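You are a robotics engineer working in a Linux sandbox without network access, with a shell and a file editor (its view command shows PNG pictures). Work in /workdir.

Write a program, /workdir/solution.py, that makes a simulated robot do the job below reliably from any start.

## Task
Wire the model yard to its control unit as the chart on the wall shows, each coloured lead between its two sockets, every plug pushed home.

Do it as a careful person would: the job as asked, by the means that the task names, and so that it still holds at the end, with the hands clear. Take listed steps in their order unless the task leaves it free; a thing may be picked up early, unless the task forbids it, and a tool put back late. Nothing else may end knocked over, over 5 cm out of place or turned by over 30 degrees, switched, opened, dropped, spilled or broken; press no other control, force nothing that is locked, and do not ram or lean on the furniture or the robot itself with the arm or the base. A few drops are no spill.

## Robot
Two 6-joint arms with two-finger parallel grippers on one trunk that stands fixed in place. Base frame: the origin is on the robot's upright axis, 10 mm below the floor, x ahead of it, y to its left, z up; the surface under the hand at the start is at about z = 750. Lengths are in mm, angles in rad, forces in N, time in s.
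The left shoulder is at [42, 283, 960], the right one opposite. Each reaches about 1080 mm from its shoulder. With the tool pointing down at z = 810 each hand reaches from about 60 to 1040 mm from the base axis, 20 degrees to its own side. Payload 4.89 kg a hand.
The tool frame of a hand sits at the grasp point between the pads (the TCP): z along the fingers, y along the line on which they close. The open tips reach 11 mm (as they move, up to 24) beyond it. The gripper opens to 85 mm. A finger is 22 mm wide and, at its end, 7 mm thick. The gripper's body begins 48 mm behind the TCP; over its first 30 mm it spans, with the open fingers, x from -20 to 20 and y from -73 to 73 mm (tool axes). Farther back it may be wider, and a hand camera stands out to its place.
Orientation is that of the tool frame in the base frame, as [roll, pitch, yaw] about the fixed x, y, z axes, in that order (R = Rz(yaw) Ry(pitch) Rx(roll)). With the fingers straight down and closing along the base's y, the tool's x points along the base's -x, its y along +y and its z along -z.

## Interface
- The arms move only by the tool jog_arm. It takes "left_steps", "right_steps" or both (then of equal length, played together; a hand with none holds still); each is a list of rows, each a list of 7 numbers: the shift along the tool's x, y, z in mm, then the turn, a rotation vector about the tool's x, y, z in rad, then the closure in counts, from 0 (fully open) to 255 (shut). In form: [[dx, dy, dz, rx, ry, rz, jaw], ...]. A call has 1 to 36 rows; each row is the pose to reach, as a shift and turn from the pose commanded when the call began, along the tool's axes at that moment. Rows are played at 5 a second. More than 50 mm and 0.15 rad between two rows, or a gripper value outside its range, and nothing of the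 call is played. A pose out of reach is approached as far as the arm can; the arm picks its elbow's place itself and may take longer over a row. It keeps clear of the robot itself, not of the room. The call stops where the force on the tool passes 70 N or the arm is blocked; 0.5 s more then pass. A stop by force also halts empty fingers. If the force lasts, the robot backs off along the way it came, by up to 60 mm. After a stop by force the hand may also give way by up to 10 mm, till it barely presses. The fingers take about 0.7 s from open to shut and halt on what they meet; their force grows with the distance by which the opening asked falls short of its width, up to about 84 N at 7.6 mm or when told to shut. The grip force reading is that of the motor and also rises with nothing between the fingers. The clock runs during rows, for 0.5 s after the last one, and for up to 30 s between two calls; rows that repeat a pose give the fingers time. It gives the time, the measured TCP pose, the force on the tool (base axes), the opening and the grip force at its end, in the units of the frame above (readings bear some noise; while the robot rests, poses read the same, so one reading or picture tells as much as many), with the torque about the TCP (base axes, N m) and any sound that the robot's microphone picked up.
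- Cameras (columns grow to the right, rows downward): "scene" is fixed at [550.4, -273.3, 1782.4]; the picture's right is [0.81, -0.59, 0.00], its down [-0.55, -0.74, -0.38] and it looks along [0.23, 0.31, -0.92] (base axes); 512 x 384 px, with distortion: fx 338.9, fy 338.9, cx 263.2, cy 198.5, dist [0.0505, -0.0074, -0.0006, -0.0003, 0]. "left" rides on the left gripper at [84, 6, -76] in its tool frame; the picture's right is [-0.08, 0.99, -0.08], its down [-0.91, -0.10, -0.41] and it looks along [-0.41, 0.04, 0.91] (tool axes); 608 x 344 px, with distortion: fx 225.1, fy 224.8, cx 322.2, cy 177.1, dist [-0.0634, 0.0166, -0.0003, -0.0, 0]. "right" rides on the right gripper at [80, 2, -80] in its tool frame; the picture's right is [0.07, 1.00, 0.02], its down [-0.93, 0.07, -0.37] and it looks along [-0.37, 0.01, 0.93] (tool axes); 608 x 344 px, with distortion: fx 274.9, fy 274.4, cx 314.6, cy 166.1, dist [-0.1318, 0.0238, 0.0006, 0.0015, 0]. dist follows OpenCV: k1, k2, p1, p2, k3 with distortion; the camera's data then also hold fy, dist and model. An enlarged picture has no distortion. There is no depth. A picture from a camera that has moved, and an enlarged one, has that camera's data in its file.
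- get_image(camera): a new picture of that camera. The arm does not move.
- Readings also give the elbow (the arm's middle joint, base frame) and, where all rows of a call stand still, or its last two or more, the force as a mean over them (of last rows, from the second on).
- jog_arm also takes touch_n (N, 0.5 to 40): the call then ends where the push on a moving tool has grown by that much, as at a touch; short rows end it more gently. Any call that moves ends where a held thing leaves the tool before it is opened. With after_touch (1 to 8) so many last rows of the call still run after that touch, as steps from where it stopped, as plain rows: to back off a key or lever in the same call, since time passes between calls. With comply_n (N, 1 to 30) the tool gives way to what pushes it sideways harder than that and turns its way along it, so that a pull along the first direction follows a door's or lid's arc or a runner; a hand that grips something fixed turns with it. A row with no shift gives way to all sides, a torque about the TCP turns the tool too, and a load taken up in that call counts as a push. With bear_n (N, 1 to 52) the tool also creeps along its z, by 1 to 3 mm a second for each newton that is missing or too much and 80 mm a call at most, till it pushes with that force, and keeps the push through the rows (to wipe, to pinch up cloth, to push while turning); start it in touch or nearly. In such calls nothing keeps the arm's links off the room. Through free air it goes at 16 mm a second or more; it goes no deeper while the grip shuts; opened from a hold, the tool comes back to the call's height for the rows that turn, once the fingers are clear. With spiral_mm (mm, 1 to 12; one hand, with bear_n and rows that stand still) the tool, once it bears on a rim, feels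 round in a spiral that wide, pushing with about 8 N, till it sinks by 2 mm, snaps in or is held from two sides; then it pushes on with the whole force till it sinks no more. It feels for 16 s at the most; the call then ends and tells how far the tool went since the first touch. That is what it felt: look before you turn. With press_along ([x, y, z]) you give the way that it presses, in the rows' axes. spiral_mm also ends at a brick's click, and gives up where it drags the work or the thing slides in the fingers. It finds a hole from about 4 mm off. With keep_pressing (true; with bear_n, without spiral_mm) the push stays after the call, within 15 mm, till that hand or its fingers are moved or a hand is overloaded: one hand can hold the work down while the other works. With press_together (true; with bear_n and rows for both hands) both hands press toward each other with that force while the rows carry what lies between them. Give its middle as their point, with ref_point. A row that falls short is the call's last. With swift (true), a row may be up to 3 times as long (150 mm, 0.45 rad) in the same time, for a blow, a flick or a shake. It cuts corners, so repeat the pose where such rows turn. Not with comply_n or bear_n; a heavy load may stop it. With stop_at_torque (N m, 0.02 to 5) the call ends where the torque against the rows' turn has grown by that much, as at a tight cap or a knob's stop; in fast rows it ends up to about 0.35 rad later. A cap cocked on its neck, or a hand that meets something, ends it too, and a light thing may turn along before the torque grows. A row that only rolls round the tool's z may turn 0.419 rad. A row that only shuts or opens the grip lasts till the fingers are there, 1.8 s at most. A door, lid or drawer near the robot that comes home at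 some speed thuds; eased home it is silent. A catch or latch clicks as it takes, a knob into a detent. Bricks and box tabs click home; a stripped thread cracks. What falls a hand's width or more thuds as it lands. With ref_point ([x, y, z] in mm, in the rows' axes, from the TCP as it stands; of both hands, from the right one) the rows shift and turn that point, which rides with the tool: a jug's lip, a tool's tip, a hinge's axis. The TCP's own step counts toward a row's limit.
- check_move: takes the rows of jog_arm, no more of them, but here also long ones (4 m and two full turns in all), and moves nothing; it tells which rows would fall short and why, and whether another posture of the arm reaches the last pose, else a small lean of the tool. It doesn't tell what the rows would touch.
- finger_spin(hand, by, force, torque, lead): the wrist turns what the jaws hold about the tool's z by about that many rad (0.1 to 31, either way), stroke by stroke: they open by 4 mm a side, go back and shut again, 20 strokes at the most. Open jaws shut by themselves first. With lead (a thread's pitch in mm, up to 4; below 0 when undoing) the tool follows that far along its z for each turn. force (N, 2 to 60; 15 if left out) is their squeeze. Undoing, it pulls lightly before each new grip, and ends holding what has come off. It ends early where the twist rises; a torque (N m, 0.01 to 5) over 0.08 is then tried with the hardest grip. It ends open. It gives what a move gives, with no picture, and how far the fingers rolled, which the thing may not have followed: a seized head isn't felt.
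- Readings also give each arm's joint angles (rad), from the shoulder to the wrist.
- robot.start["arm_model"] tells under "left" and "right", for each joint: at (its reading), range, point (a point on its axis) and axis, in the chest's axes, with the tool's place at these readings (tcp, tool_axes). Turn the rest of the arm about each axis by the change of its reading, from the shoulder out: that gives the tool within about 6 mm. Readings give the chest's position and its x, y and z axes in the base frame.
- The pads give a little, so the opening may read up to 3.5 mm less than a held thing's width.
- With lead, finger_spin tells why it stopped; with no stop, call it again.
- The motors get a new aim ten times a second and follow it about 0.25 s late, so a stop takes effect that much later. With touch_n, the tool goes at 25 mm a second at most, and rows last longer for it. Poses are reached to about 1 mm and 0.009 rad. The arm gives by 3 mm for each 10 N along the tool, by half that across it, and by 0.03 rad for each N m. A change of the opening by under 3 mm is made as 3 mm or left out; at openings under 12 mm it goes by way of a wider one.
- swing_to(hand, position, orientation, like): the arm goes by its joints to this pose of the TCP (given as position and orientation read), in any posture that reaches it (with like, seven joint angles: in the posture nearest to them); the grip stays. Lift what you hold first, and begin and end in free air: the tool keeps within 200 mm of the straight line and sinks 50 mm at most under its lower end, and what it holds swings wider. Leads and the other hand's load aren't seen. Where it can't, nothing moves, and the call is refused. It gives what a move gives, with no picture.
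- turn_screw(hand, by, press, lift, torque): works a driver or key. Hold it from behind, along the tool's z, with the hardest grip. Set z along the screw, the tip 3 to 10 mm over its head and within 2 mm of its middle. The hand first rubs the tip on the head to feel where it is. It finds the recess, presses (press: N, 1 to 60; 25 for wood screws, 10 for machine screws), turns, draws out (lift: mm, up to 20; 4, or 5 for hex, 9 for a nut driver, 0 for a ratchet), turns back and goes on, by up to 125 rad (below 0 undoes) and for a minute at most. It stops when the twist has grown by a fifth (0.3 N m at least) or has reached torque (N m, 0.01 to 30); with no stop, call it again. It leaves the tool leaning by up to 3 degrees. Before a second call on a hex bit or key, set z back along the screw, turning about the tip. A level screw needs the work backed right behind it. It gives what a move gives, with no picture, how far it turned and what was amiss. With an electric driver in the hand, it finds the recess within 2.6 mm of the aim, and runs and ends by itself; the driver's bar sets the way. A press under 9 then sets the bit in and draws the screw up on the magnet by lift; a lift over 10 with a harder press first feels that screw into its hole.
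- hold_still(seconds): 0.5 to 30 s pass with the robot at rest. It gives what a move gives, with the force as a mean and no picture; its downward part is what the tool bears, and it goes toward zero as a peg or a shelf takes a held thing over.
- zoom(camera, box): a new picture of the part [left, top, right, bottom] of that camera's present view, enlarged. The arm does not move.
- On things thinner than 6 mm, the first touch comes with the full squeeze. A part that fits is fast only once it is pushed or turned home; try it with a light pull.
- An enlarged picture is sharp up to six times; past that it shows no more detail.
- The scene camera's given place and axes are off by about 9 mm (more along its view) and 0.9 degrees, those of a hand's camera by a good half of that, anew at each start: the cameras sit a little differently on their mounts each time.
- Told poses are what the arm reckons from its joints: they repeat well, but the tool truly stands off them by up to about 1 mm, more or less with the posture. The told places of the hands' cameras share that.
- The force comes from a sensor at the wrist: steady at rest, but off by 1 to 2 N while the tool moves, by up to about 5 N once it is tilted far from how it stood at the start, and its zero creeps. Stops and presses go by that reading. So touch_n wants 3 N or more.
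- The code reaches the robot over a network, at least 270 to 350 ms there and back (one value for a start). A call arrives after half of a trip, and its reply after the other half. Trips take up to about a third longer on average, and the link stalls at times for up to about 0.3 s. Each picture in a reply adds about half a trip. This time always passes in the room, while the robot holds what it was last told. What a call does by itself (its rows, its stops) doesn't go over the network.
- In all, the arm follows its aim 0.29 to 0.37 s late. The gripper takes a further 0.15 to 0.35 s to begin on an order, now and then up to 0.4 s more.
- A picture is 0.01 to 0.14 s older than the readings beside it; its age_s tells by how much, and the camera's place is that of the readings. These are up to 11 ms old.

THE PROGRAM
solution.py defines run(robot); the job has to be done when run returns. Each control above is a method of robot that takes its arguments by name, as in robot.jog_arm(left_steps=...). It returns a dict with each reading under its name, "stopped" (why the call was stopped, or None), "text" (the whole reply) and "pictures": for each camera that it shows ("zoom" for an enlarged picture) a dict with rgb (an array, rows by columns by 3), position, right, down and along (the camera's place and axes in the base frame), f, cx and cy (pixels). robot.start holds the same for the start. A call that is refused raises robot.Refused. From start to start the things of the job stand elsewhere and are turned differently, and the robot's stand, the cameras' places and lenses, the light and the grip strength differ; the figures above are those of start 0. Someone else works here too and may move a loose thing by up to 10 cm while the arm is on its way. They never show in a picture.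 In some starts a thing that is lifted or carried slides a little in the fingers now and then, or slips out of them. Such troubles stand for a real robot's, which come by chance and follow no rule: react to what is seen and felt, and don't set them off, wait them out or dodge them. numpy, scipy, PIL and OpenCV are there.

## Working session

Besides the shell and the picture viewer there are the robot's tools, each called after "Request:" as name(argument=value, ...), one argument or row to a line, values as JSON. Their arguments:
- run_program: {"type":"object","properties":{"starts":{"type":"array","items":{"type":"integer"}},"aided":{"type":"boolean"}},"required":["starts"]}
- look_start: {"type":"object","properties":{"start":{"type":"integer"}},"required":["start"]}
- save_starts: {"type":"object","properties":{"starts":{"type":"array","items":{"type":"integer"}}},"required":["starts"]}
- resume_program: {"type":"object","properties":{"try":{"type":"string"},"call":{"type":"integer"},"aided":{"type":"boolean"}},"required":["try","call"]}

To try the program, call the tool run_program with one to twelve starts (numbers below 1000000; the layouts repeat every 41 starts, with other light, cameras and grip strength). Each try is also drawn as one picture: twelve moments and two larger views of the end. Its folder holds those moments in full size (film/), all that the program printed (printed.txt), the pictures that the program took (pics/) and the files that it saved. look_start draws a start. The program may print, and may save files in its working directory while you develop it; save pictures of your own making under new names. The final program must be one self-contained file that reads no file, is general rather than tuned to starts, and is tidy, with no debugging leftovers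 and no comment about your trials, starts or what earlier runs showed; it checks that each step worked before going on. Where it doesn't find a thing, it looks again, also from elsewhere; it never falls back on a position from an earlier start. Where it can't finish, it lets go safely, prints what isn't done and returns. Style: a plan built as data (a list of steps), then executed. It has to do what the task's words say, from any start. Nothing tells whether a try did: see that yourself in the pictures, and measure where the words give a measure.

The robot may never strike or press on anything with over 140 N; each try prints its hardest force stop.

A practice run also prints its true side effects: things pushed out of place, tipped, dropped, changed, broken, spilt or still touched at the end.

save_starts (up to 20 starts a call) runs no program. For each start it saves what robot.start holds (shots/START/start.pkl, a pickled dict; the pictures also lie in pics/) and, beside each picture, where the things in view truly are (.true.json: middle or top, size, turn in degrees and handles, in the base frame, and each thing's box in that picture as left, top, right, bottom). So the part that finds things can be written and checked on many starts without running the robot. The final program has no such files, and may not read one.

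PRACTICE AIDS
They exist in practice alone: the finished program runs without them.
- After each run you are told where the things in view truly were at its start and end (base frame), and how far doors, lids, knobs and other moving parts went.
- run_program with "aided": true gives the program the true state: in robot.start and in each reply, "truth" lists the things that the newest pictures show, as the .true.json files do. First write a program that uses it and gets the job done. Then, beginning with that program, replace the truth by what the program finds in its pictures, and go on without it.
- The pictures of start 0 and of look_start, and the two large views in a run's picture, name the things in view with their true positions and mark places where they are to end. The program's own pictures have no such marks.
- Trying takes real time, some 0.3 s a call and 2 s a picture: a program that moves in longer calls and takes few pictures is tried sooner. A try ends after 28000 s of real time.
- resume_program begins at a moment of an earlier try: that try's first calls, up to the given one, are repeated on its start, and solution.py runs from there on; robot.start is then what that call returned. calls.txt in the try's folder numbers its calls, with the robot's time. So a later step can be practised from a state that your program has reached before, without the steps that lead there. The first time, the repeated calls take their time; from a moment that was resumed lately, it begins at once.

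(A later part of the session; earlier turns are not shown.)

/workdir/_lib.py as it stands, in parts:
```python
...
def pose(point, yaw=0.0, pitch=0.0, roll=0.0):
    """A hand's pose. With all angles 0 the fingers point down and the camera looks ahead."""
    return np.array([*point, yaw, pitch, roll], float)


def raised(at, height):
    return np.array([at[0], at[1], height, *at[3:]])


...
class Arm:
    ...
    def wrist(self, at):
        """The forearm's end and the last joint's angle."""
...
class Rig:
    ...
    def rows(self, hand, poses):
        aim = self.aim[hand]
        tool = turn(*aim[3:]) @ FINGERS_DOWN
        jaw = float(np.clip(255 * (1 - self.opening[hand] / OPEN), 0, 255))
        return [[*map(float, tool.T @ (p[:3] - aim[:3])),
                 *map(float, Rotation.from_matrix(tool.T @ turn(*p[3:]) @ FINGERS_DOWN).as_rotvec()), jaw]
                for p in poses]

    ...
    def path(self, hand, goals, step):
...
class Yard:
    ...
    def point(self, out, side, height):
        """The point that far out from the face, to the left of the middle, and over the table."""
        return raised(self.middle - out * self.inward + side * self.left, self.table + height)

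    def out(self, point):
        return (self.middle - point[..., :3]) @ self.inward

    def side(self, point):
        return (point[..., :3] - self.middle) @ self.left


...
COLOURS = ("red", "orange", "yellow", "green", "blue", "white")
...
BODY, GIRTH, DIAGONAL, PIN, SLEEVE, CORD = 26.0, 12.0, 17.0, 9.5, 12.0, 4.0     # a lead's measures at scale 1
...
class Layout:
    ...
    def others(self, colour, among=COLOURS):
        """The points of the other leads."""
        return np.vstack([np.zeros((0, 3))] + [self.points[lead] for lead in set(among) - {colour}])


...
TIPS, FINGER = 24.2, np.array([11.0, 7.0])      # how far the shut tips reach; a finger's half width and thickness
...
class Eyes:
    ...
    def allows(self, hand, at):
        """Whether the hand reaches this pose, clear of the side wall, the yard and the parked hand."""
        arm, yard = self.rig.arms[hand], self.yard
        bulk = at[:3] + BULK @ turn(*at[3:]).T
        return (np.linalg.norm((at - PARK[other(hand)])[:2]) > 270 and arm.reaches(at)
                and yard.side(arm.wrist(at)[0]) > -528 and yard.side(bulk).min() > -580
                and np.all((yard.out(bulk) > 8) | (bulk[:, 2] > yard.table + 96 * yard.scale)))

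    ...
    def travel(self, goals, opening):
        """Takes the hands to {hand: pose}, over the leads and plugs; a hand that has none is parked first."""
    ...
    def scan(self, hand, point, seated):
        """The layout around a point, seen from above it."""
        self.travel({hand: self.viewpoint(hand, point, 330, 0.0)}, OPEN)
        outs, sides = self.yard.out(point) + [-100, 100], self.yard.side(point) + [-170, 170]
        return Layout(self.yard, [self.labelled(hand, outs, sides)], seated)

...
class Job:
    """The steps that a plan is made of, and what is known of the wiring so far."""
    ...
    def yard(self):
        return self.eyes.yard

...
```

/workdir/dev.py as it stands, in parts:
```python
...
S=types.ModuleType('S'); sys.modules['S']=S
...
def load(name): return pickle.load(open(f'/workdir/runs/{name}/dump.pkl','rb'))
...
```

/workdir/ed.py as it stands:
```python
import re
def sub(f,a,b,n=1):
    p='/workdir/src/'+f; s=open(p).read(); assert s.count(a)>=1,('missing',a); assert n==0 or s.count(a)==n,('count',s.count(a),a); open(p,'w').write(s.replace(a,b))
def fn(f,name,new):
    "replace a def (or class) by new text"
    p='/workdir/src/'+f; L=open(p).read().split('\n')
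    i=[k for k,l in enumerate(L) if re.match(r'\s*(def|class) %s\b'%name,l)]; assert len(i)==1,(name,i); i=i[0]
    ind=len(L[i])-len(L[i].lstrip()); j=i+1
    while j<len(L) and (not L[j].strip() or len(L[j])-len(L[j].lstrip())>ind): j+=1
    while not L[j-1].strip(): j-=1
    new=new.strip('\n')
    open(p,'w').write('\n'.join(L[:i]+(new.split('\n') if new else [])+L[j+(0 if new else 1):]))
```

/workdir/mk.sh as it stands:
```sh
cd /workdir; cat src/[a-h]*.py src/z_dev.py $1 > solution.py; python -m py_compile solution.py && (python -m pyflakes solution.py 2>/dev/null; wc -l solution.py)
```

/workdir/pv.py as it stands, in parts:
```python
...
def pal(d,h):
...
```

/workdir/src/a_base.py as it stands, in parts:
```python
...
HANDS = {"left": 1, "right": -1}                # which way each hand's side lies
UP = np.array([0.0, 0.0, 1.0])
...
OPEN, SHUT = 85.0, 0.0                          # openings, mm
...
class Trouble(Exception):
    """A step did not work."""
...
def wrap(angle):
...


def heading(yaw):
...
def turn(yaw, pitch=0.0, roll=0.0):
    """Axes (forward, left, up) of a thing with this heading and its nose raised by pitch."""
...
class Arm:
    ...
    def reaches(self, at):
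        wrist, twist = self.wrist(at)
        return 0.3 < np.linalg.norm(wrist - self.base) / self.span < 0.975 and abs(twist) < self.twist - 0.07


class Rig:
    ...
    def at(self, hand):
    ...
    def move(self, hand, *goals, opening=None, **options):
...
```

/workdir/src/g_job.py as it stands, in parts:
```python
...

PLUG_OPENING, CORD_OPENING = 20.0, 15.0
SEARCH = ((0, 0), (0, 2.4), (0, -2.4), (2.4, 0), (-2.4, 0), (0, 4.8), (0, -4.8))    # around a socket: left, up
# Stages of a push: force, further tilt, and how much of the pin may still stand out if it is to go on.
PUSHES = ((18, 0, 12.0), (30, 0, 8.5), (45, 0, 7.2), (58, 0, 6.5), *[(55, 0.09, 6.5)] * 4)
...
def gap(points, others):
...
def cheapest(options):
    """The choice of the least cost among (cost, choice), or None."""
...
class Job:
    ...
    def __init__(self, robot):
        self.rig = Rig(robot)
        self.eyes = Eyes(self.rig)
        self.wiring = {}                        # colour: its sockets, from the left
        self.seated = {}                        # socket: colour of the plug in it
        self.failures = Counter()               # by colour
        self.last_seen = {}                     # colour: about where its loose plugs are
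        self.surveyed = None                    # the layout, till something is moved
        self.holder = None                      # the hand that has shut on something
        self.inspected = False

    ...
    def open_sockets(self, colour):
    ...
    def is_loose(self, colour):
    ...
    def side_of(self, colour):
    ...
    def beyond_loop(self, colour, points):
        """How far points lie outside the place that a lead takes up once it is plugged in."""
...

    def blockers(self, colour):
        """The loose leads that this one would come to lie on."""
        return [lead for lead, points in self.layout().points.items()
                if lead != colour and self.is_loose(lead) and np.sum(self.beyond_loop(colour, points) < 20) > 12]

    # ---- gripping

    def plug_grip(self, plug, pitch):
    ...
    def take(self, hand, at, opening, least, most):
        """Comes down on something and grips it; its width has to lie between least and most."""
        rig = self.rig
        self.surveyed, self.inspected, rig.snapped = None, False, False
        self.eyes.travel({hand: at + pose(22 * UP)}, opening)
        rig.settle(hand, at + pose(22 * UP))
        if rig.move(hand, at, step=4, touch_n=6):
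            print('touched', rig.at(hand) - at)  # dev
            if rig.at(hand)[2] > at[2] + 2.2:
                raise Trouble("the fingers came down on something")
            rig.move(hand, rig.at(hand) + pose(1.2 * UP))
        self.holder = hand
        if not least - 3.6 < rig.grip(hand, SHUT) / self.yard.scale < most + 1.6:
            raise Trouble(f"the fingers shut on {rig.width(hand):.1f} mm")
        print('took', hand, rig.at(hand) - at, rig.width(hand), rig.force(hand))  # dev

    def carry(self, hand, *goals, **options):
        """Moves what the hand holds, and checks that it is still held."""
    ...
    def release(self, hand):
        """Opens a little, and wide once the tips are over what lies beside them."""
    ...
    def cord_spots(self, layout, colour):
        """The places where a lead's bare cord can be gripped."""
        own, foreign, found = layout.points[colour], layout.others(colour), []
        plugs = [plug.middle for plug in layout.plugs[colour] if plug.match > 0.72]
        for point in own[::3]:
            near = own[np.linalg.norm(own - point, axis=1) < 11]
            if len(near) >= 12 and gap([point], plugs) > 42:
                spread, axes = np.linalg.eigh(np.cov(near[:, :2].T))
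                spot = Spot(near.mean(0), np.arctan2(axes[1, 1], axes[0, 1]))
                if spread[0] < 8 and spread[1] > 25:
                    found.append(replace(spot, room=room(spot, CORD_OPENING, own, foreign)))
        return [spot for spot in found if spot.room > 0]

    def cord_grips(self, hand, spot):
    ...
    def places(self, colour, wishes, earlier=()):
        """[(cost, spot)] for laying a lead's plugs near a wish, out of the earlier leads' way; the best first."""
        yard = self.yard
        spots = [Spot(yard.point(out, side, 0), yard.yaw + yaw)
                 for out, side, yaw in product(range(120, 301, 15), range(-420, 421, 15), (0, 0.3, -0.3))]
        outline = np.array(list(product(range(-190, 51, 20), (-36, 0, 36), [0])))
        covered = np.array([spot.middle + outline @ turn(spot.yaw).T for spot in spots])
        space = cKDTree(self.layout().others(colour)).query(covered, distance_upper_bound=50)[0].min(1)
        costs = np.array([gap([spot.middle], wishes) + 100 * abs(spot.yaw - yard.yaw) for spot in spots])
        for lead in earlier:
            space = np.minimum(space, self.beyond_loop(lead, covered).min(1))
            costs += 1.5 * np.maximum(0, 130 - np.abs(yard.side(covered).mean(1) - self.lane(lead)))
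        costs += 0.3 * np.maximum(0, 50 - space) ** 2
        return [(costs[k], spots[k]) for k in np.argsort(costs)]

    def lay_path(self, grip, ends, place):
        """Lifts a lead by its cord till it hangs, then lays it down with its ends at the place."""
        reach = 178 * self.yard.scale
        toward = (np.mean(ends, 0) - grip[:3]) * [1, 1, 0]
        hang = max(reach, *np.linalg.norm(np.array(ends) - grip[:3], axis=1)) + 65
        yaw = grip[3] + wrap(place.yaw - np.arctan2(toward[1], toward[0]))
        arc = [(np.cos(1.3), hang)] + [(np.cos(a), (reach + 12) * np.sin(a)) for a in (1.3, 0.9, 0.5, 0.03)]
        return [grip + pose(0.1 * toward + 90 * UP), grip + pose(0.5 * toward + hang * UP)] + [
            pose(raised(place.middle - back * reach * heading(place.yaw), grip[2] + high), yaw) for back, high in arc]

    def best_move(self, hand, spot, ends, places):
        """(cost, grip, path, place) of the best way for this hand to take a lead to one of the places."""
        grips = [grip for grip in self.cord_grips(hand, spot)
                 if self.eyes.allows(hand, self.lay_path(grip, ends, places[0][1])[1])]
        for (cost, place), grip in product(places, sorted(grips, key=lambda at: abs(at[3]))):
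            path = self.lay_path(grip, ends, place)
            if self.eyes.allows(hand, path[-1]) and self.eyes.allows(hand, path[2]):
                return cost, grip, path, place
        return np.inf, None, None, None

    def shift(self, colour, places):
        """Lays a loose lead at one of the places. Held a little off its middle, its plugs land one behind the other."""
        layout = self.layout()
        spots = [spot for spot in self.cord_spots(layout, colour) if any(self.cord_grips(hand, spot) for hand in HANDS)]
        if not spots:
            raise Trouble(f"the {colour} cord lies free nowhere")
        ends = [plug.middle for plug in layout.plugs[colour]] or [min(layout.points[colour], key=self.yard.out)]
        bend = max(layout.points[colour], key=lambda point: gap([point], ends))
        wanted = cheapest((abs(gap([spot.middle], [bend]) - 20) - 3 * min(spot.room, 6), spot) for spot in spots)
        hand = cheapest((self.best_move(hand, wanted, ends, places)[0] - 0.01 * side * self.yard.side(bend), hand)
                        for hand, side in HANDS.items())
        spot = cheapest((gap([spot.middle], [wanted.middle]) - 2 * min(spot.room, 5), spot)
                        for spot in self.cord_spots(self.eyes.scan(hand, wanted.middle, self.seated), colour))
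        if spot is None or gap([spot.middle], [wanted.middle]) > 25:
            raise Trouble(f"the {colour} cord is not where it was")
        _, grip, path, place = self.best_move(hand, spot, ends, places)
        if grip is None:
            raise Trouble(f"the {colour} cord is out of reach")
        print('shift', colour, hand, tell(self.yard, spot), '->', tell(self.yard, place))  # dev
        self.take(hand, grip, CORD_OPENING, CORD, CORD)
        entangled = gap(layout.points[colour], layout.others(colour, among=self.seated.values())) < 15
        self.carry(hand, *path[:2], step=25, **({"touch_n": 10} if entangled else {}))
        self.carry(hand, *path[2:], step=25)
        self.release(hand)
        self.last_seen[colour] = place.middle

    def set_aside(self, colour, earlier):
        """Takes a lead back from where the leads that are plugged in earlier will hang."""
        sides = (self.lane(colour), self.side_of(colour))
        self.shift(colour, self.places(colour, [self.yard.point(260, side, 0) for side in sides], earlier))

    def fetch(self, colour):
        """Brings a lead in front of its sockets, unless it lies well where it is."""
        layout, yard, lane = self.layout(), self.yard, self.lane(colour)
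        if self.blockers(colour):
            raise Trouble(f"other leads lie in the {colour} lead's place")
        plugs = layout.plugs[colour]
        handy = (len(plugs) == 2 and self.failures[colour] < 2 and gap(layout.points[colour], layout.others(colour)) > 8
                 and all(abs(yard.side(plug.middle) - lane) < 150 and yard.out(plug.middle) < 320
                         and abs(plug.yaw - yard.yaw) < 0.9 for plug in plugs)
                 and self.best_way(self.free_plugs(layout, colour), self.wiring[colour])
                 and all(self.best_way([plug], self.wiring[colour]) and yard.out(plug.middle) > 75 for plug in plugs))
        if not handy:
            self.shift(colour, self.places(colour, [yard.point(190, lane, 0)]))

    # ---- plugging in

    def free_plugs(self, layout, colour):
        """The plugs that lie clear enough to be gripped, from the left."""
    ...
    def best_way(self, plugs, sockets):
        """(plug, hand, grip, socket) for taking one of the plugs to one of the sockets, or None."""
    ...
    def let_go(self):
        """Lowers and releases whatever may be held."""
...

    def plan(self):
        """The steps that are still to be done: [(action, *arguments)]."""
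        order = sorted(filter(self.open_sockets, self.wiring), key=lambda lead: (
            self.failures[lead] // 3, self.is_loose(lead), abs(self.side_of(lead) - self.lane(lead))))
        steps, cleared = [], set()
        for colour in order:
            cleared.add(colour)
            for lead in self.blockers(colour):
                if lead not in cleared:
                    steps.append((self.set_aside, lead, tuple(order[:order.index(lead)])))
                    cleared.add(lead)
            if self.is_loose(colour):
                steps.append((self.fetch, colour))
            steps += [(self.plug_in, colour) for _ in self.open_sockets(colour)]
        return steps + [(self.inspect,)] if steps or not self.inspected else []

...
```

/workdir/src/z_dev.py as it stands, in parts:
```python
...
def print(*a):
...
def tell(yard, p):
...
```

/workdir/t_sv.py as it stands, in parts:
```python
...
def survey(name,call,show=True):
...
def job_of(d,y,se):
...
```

View /workdir/view/s.png

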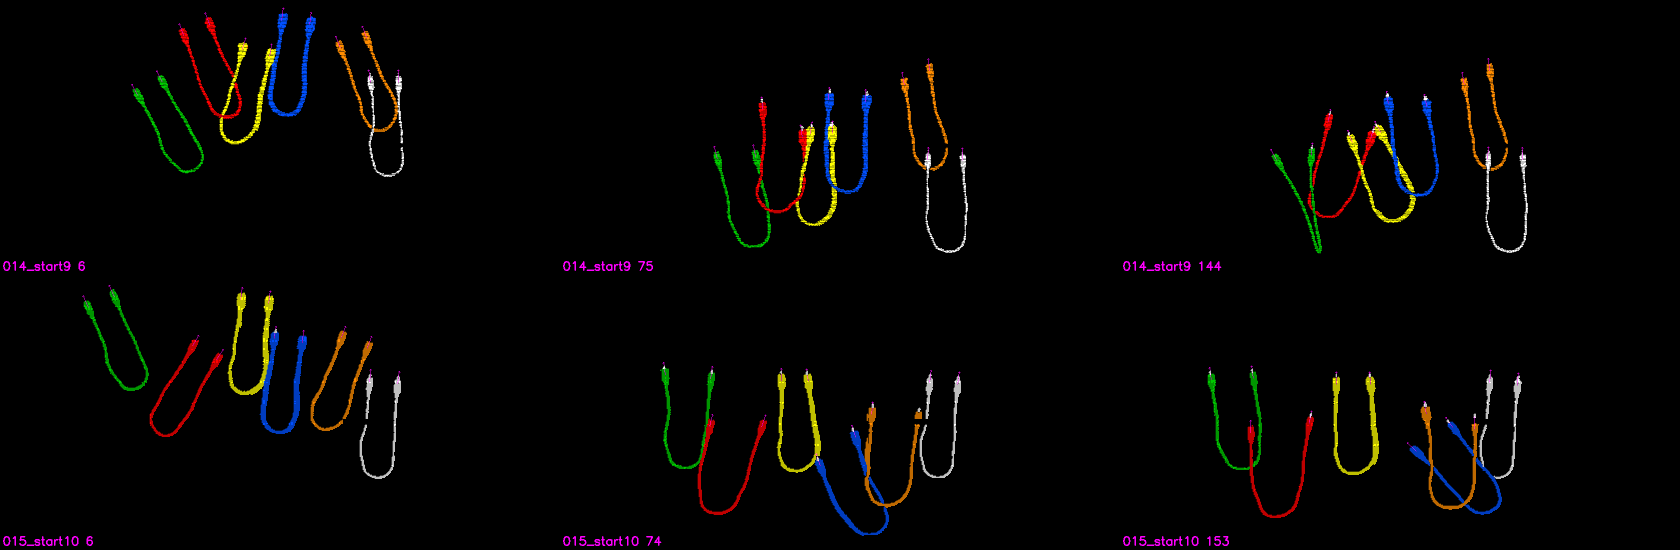

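```bash
cd /workdir && python - <<'E'
from t_sv import *
for name,k in (('015_start10',6),('010_start3',442)):
    d,y,L,se,im,vs=survey(name,k); d['start']=load('010_start'+name.split('start')[1])['start']; j=job_of(d,y,se)
    P=L.points['white']; b=max(P,key=y.out); print(b,y.out(b),y.side(b))
    a=j.rig.arms['right']; print(a.base,a.span,a.inset,a.setback,a.length)
    for yaw in (-1.57,0,1.57):
        p=S.pose(S.raised(b,y.table+24.5),yaw); w,t=a.wrist(p); print(w,t,np.linalg.norm(w-a.base)/a.span,y.side(w),j.eyes.allows('right',p))
m=d['start']['arm_model']['right']; print(m['range'],m['at'])
E
```

```text
[ 409.66 -300.21  739.41] 406.00000000000017 -202.00000000000006
[  60. -420.  960.] 817.0120122751111 134.03217999999998 99.99089000000005 242.00725000000003
[ 304.25 -430.03 1000.91] -1.5289680869550843 0.30337403385248285 -349.31395720947467 True
[ 304.25 -430.03 1000.91] 0.041031913044915554 0.30337403385248285 -349.31395720947467 True
[ 304.25 -430.03 1000.91] 1.6110319130449156 0.30337403385248285 -349.31395720947467 True
[ 340.33 -359.14  742.2 ] 460.00000000000006 -356.00000000000006
[  60.1 -419.8  960.1] 817.0885895967224 133.96838 99.91208000000002 241.99188
[ 208.   -461.21 1003.69] -1.2970216566943331 0.19539444962694677 -463.0973433693558 False
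[ 208.   -461.21 1003.69] 0.2729783433056668 0.19539444962694677 -463.0973433693558 False
[ 208.   -461.21 1003.69] 1.8429783433056668 0.19539444962694677 -463.0973433693558 False
[[-2.96706, 2.96706], [-1.65806, 1.95477], [0.0, 0.0], [0.03491, 2.86234], [-1.15192, 4.76475], [-2.96706, 2.96706], [-3.05433, 3.05433]] [0.00332, 0.30124, 0.0, 1.47707, 1.78041, 1.56923, 0.00349]
```

```bash
cd /workdir && cat > x_chk.py <<'E'


def chk(self):
    rig = self.rig
    for yy in (-200, -300, -400, -500):
        for yaw in (-1.5, 0, 1.5):
            self.eyes.travel({'right': pose([480, yy, self.yard.table + 120], yaw)}, 15)
            out = []
            for x in (400, 370, 340, 310, 280, 250):
                goal = pose([x, yy, self.yard.table + 24], yaw)
                r = rig.robot.check_move(right_steps=rig.rows('right', rig.path('right', [raised(goal, self.yard.table + 120), goal], 40)))
                a = rig.arms['right']; w, t = a.wrist(goal)
                out.append('%d %.2f %s' % (x, np.linalg.norm(w - a.base) / a.span, r['text'][:110].replace('\n', ' ')))
            print(yy, yaw, '\n   '.join(out))
Job.chk = chk
E
echo '[["010_start10",52,[["chk"]]]]' > resume.json; sh mk.sh "x_res.py x_chk.py"
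```

```text
1336 solution.py
```

Request:
resume_program(
  try="010_start10",
  call=52,
  aided=true,
)

```text
start 10: the program ran to its end; ended at 185 s after 88 calls; force stops 0; side effects: none; picture: runs/016_start10/film.png
truly, at the start (base frame, mm): green lead middle [753.0, 162.0, 737.0]; green plug middle [854.0, 211.0, 740.0], turned -79.0 degrees; green plug middle [865.0, 156.0, 740.0], turned -79.0 degrees; red lead middle [640.0, 71.0, 737.0]; red plug middle [741.0, 20.0, 740.0], turned -131.0 degrees; red plug middle [704.0, -22.0, 740.0], turned -131.0 degrees; yellow lead middle [700.0, -87.0, 737.0]; yellow plug middle [812.0, -91.0, 740.0], turned -107.0 degrees; yellow plug middle [796.0, -145.0, 740.0], turned -107.0 degrees; blue lead middle [612.0, -135.0, 737.0]; blue plug middle [724.0, -143.0, 740.0], turned -109.0 degrees; blue plug middle [706.0, -196.0, 740.0], turned -109.0 degrees; orange lead middle [594.0, -241.0, 737.0]; orange plug middle [701.0, -274.0, 740.0], turned -122.0 degrees; orange plug middle [671.0, -322.0, 740.0], turned -122.0 degrees; white lead middle [487.0, -310.0, 737.0]
truly, at the end (base frame, mm): green lead middle [753.0, 162.0, 737.0]; green plug middle [854.0, 211.0, 740.0], turned -79.0 degrees; green plug middle [865.0, 156.0, 740.0], turned -79.0 degrees; red lead middle [640.0, 71.0, 737.0]; red plug middle [741.0, 20.0, 740.0], turned -131.0 degrees; red plug middle [704.0, -22.0, 740.0], turned -131.0 degrees; yellow lead middle [700.0, -87.0, 737.0]; yellow plug middle [812.0, -91.0, 740.0], turned -107.0 degrees; yellow plug middle [796.0, -145.0, 740.0], turned -107.0 degrees; blue lead middle [612.0, -135.0, 737.0]; blue plug middle [724.0, -143.0, 740.0], turned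 -109.0 degrees; blue plug middle [706.0, -196.0, 740.0], turned -109.0 degrees; orange lead middle [594.0, -241.0, 737.0]; orange plug middle [701.0, -274.0, 740.0], turned -122.0 degrees; orange plug middle [671.0, -322.0, 740.0], turned -122.0 degrees; white lead middle [487.0, -310.0, 737.0]
```

```bash
cd /workdir && sed -n 4,5p runs/016_start10/log.txt | cut -c1-150; grep -vi "all .* reach" runs/016_start10/log.txt | cut -c1-150 | head -40
```

```text
[8] -200 -1.5 400 0.35 every row is in reach
   370 0.32 every row is in reach
[0] resumed 010_start10 52 {}
[0] PLAN ['chk']
[0] == 97s chk
[8] -200 -1.5 400 0.35 every row is in reach
   370 0.32 every row is in reach
   340 0.29 every row is in reach
   310 0.26 every row is in reach
   280 0.23 every row is in reach
   250 0.20 every row is in reach
[15] -200 0 400 0.35 every row is in reach
   370 0.32 every row is in reach
   340 0.29 every row is in reach
   310 0.26 every row is in reach
   280 0.23 every row is in reach
   250 0.20 every row is in reach
[22] -200 1.5 400 0.35 every row is in reach
   370 0.32 every row is in reach
   340 0.29 every row is in reach
   310 0.26 every row is in reach
   280 0.23 every row is in reach
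   250 0.20 every row is in reach
[30] -300 -1.5 400 0.29 every row is in reach
   370 0.25 every row is in reach
   340 0.22 every row is in reach
   310 0.18 every row is in reach
   280 0.15 right hand would fall short: row 8, 9 (row 8: the arm would meet the robot's body; short by 33.0 mm and 0.0 ra
   250 0.11 right hand would fall short: row 7, 8, 9 (row 7: the arm would meet the robot's body; short by 28.0 mm and 0.0
[37] -300 0 400 0.29 every row is in reach
   370 0.25 every row is in reach
   340 0.22 every row is in reach
   310 0.18 every row is in reach
   280 0.15 right hand would fall short: row 8, 9 (row 8: the arm would meet the robot's body; short by 33.0 mm and 0.0 ra
   250 0.11 right hand would fall short: row 6, 7, 8, 9 (row 6: the arm would meet the robot's body; short by 7.0 mm and 0
[44] -300 1.5 400 0.29 every row is in reach
   370 0.25 every row is in reach
   340 0.22 every row is in reach
   310 0.18 every row is in reach
   280 0.15 right hand would fall short: row 8, 9 (row 8: the arm would meet the robot's body; short by 33.0 mm and 0.0 ra
   250 0.11 right hand would fall short: row 7, 8, 9 (row 7: the arm would meet the robot's body; short by 28.0 mm and 0.0
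[52] -400 -1.5 400 0.27 every row is in reach
```

```bash
cd /workdir && grep "fall short" runs/016_start10/log.txt | awk '{print $2}' | sort | tail -2; python - <<'E'
from ed import *
sub('a_base.py','return 0.3 < np.linalg.norm(wrist','return 0.2 < np.linalg.norm(wrist')
sub('g_job.py','''        self.last_seen = {}                     #''','''        self.missed = []                        # where grips were tried in steps that did not work
        self.last_seen = {}                     #''')
sub('g_job.py','''        self.eyes.travel({hand: at + pose(22 * UP)}, opening)
''','''        self.missed.append(at[:3] - TIPS * turn(*at[3:])[:, 2])
        self.eyes.travel({hand: at + pose(22 * UP)}, opening)
''')
sub('g_job.py','''        return [spot for spot in found if spot.room > 0]''','''        return [spot for spot in found if spot.room > 0 and gap([spot.middle], self.missed) > 18]''')
sub('g_job.py','''for plug in layout.plugs[colour] if plug.match > 0.72]
        return sorted''','''for plug in layout.plugs[colour] if plug.match > 0.72 and gap([plug.middle], self.missed) > 10]
        return sorted''')
sub('g_job.py','range(-190, 51, 20), (-36, 0, 36), [0]','range(-190, 71, 20), (-40, 0, 40), [0]')
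fn('g_job.py','lay_path','''
    def lay_path(self, grip, ends, place):
        """Lifts a lead by its cord till it hangs, then lays it down backwards with its ends at the place."""
        reach, ahead = 178 * self.yard.scale, heading(place.yaw)
        toward = (np.mean(ends, 0) - grip[:3]) * [1, 1, 0]
        hang = max(reach, *np.linalg.norm(np.array(ends) - grip[:3], axis=1)) + 65
        end = pose(raised(place.middle - reach * ahead, grip[2]),
                   grip[3] + wrap(place.yaw - np.arctan2(toward[1], toward[0])))
        return [grip + pose(0.1 * toward + 90 * UP), grip + pose(0.5 * toward + hang * UP)] + [
            end + pose(before * ahead + height * UP)
            for before, height in ((reach + 20, hang), (reach + 20, reach + 25), (60, 0.55 * reach), (0, 20), (0, 3))]
''')
sub('g_job.py','''            if self.eyes.allows(hand, path[-1]) and self.eyes.allows(hand, path[2]):''','''            if all(self.eyes.allows(hand, at) for at in (path[-1] - pose(40 * heading(0)), path[-1], path[2])):''')
fn('g_job.py','shift','''
    def shift(self, colour, places):
        """Takes a loose lead by its bend and lays it at one of the places."""
        layout = self.layout()
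        spots = [spot for spot in self.cord_spots(layout, colour) if any(self.cord_grips(hand, spot) for hand in HANDS)]
        if not spots:
            raise Trouble(f"the {colour} cord lies free nowhere")
        ends = [plug.middle for plug in layout.plugs[colour]] or [min(layout.points[colour], key=self.yard.out)]
        bend = max(layout.points[colour], key=lambda point: gap([point], ends))
        wanted = cheapest((gap([spot.middle], [bend]) - 3 * min(spot.room, 6), spot) for spot in spots)
        hand = cheapest((self.best_move(hand, wanted, ends, places)[0] - 0.01 * side * self.yard.side(bend), hand)
                        for hand, side in HANDS.items())
        spot = cheapest((gap([spot.middle], [wanted.middle]) - 2 * min(spot.room, 5), spot)
                        for spot in self.cord_spots(self.eyes.scan(hand, wanted.middle, self.seated), colour))
        grip = None
        if spot and gap([spot.middle], [wanted.middle]) < 35:
            _, grip, path, place = self.best_move(hand, spot, ends, places)
        if grip is None:
            self.missed.append(wanted.middle)
            raise Trouble(f"the {colour} cord cannot be gripped where it was seen")
        print('shift', colour, hand, tell(self.yard, spot), 'off %.0f' % gap([spot.middle], [bend]), '->', tell(self.yard, place))  # dev
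        self.take(hand, grip, CORD_OPENING, CORD, CORD)
        entangled = gap(layout.points[colour], layout.others(colour, among=self.seated.values())) < 15
        self.carry(hand, *path[:2], step=20, **({"touch_n": 8} if entangled else {}))
        self.carry(hand, path[2], step=20)
        self.carry(hand, *path[3:], step=15)
        self.release(hand)
        self.last_seen[colour] = place.middle
''')
fn('g_job.py','fetch','''
    def fetch(self, colour):
        """Brings a lead in front of its sockets, unless it lies well where it is or is hard to move."""
        layout, yard, lane = self.layout(), self.yard, self.lane(colour)
        if self.blockers(colour):
            raise Trouble(f"other leads lie in the {colour} lead's place")
        plugs = layout.plugs[colour]
        handy = (len(plugs) == 2 and gap(layout.points[colour], layout.others(colour)) > 8
                 and all(abs(yard.side(plug.middle) - lane) < 150 and 75 < yard.out(plug.middle) < 320
                         and abs(plug.yaw - yard.yaw) < 0.9 and self.best_way([plug], self.wiring[colour])
                         for plug in plugs))
        if not ((handy or self.failures[colour] % 3 == 2)
                and self.best_way(self.free_plugs(layout, colour), self.wiring[colour])):
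            self.shift(colour, self.places(colour, [yard.point(190, lane, 0)]))
''')
fn('g_job.py','blockers','''
    def blockers(self, colour):
        """The loose leads that this one would come to lie on, but for those that would not be moved."""
        return [lead for lead, points in self.layout().points.items()
                if lead != colour and self.is_loose(lead) and self.failures[lead] < 6
                and np.sum(self.beyond_loop(colour, points) < 20) > 12]
''')
s=open('src/g_job.py').read()
i=s.index('    def plan(self):')
s=s[:i]+'''    def withdraw(self):
        self.eyes.travel({}, OPEN)

    def plan(self):
        """The steps that are still to be done, as far as they can be told now: [(action, *arguments)]."""
        eyes = self.eyes
        if len(eyes.palettes) < len(HANDS):
            return [(eyes.find_yard,), (eyes.measure_sockets,), (self.read_chart,), (eyes.learn_colours,)]
        unwired = [colour for colour in self.wiring if self.open_sockets(colour) and self.failures[colour] < PATIENCE]
        if unwired and self.surveyed is None:
            return [(self.layout,)]
        order = sorted(unwired, key=lambda lead: (
            self.failures[lead] // 3, self.is_loose(lead), abs(self.side_of(lead) - self.lane(lead))))
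        steps, cleared = [], set()
        for colour in order:
            cleared.add(colour)
            for lead in self.blockers(colour):
                if lead not in cleared:
                    steps.append((self.set_aside, lead, tuple(order[:order.index(lead)])))
                    cleared.add(lead)
            if self.is_loose(colour):
                steps.append((self.fetch, colour))
            steps += [(self.plug_in, colour) for _ in self.open_sockets(colour)]
        return steps + [(self.inspect,)] if steps or not self.inspected else []

    def execute(self, steps):
        """Does the steps in turn, up to the first that does not work."""
        if len(steps) > 1: print('PLAN', [' '.join([s[0].__name__, *map(str, s[1:2])]) for s in steps if s[0].__name__ != 'plug_in'])  # dev
        for action, *arguments in steps:
            try:
                print('== %.0fs' % self.rig.reading['time'], action.__name__, *arguments)  # dev
                before = len(self.missed)
                action(*arguments)
                del self.missed[before:]
            except (Trouble, self.rig.robot.Refused) as trouble:
                print(f"{action.__name__}: {trouble}")
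                self.failures[arguments[0] if arguments else None] += 1
                self.let_go()
                return

    def finish(self):
        """Plans and executes; after a step that did not work, plans anew from what is seen."""
        while self.failures[None] < PATIENCE and (steps := self.plan()):
            self.execute(steps)
        if self.yard:
            self.execute([(self.withdraw,)])
        undone = [colour for colour in COLOURS if colour not in self.wiring or self.open_sockets(colour)]
        if undone:
            print("Not done: these leads are not plugged in at both ends:", ", ".join(undone))
        elif not self.inspected:
            print("Not done: the plugs could not be checked.")


def main(robot):
    job = Job(robot)
    job.finish()
    print('END', job.rig.reading['time'], len(job.seated), job.inspected, Counter(c['reply'].get('heard') for c in robot.calls))
'''
open('src/g_job.py','w').write(s)
sub('g_job.py','''PLUG_OPENING, CORD_OPENING = 20.0, 15.0
''','''PLUG_OPENING, CORD_OPENING = 20.0, 15.0
PATIENCE = 12                                   # failed steps after which a lead is given up
''')
sub('g_job.py','''# by colour
''','''# by colour; under None, those of the other steps
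''')
E
sh mk.sh; python --version
```

```text
0.16
0.16
1306 solution.py
Python 3.13.15
```

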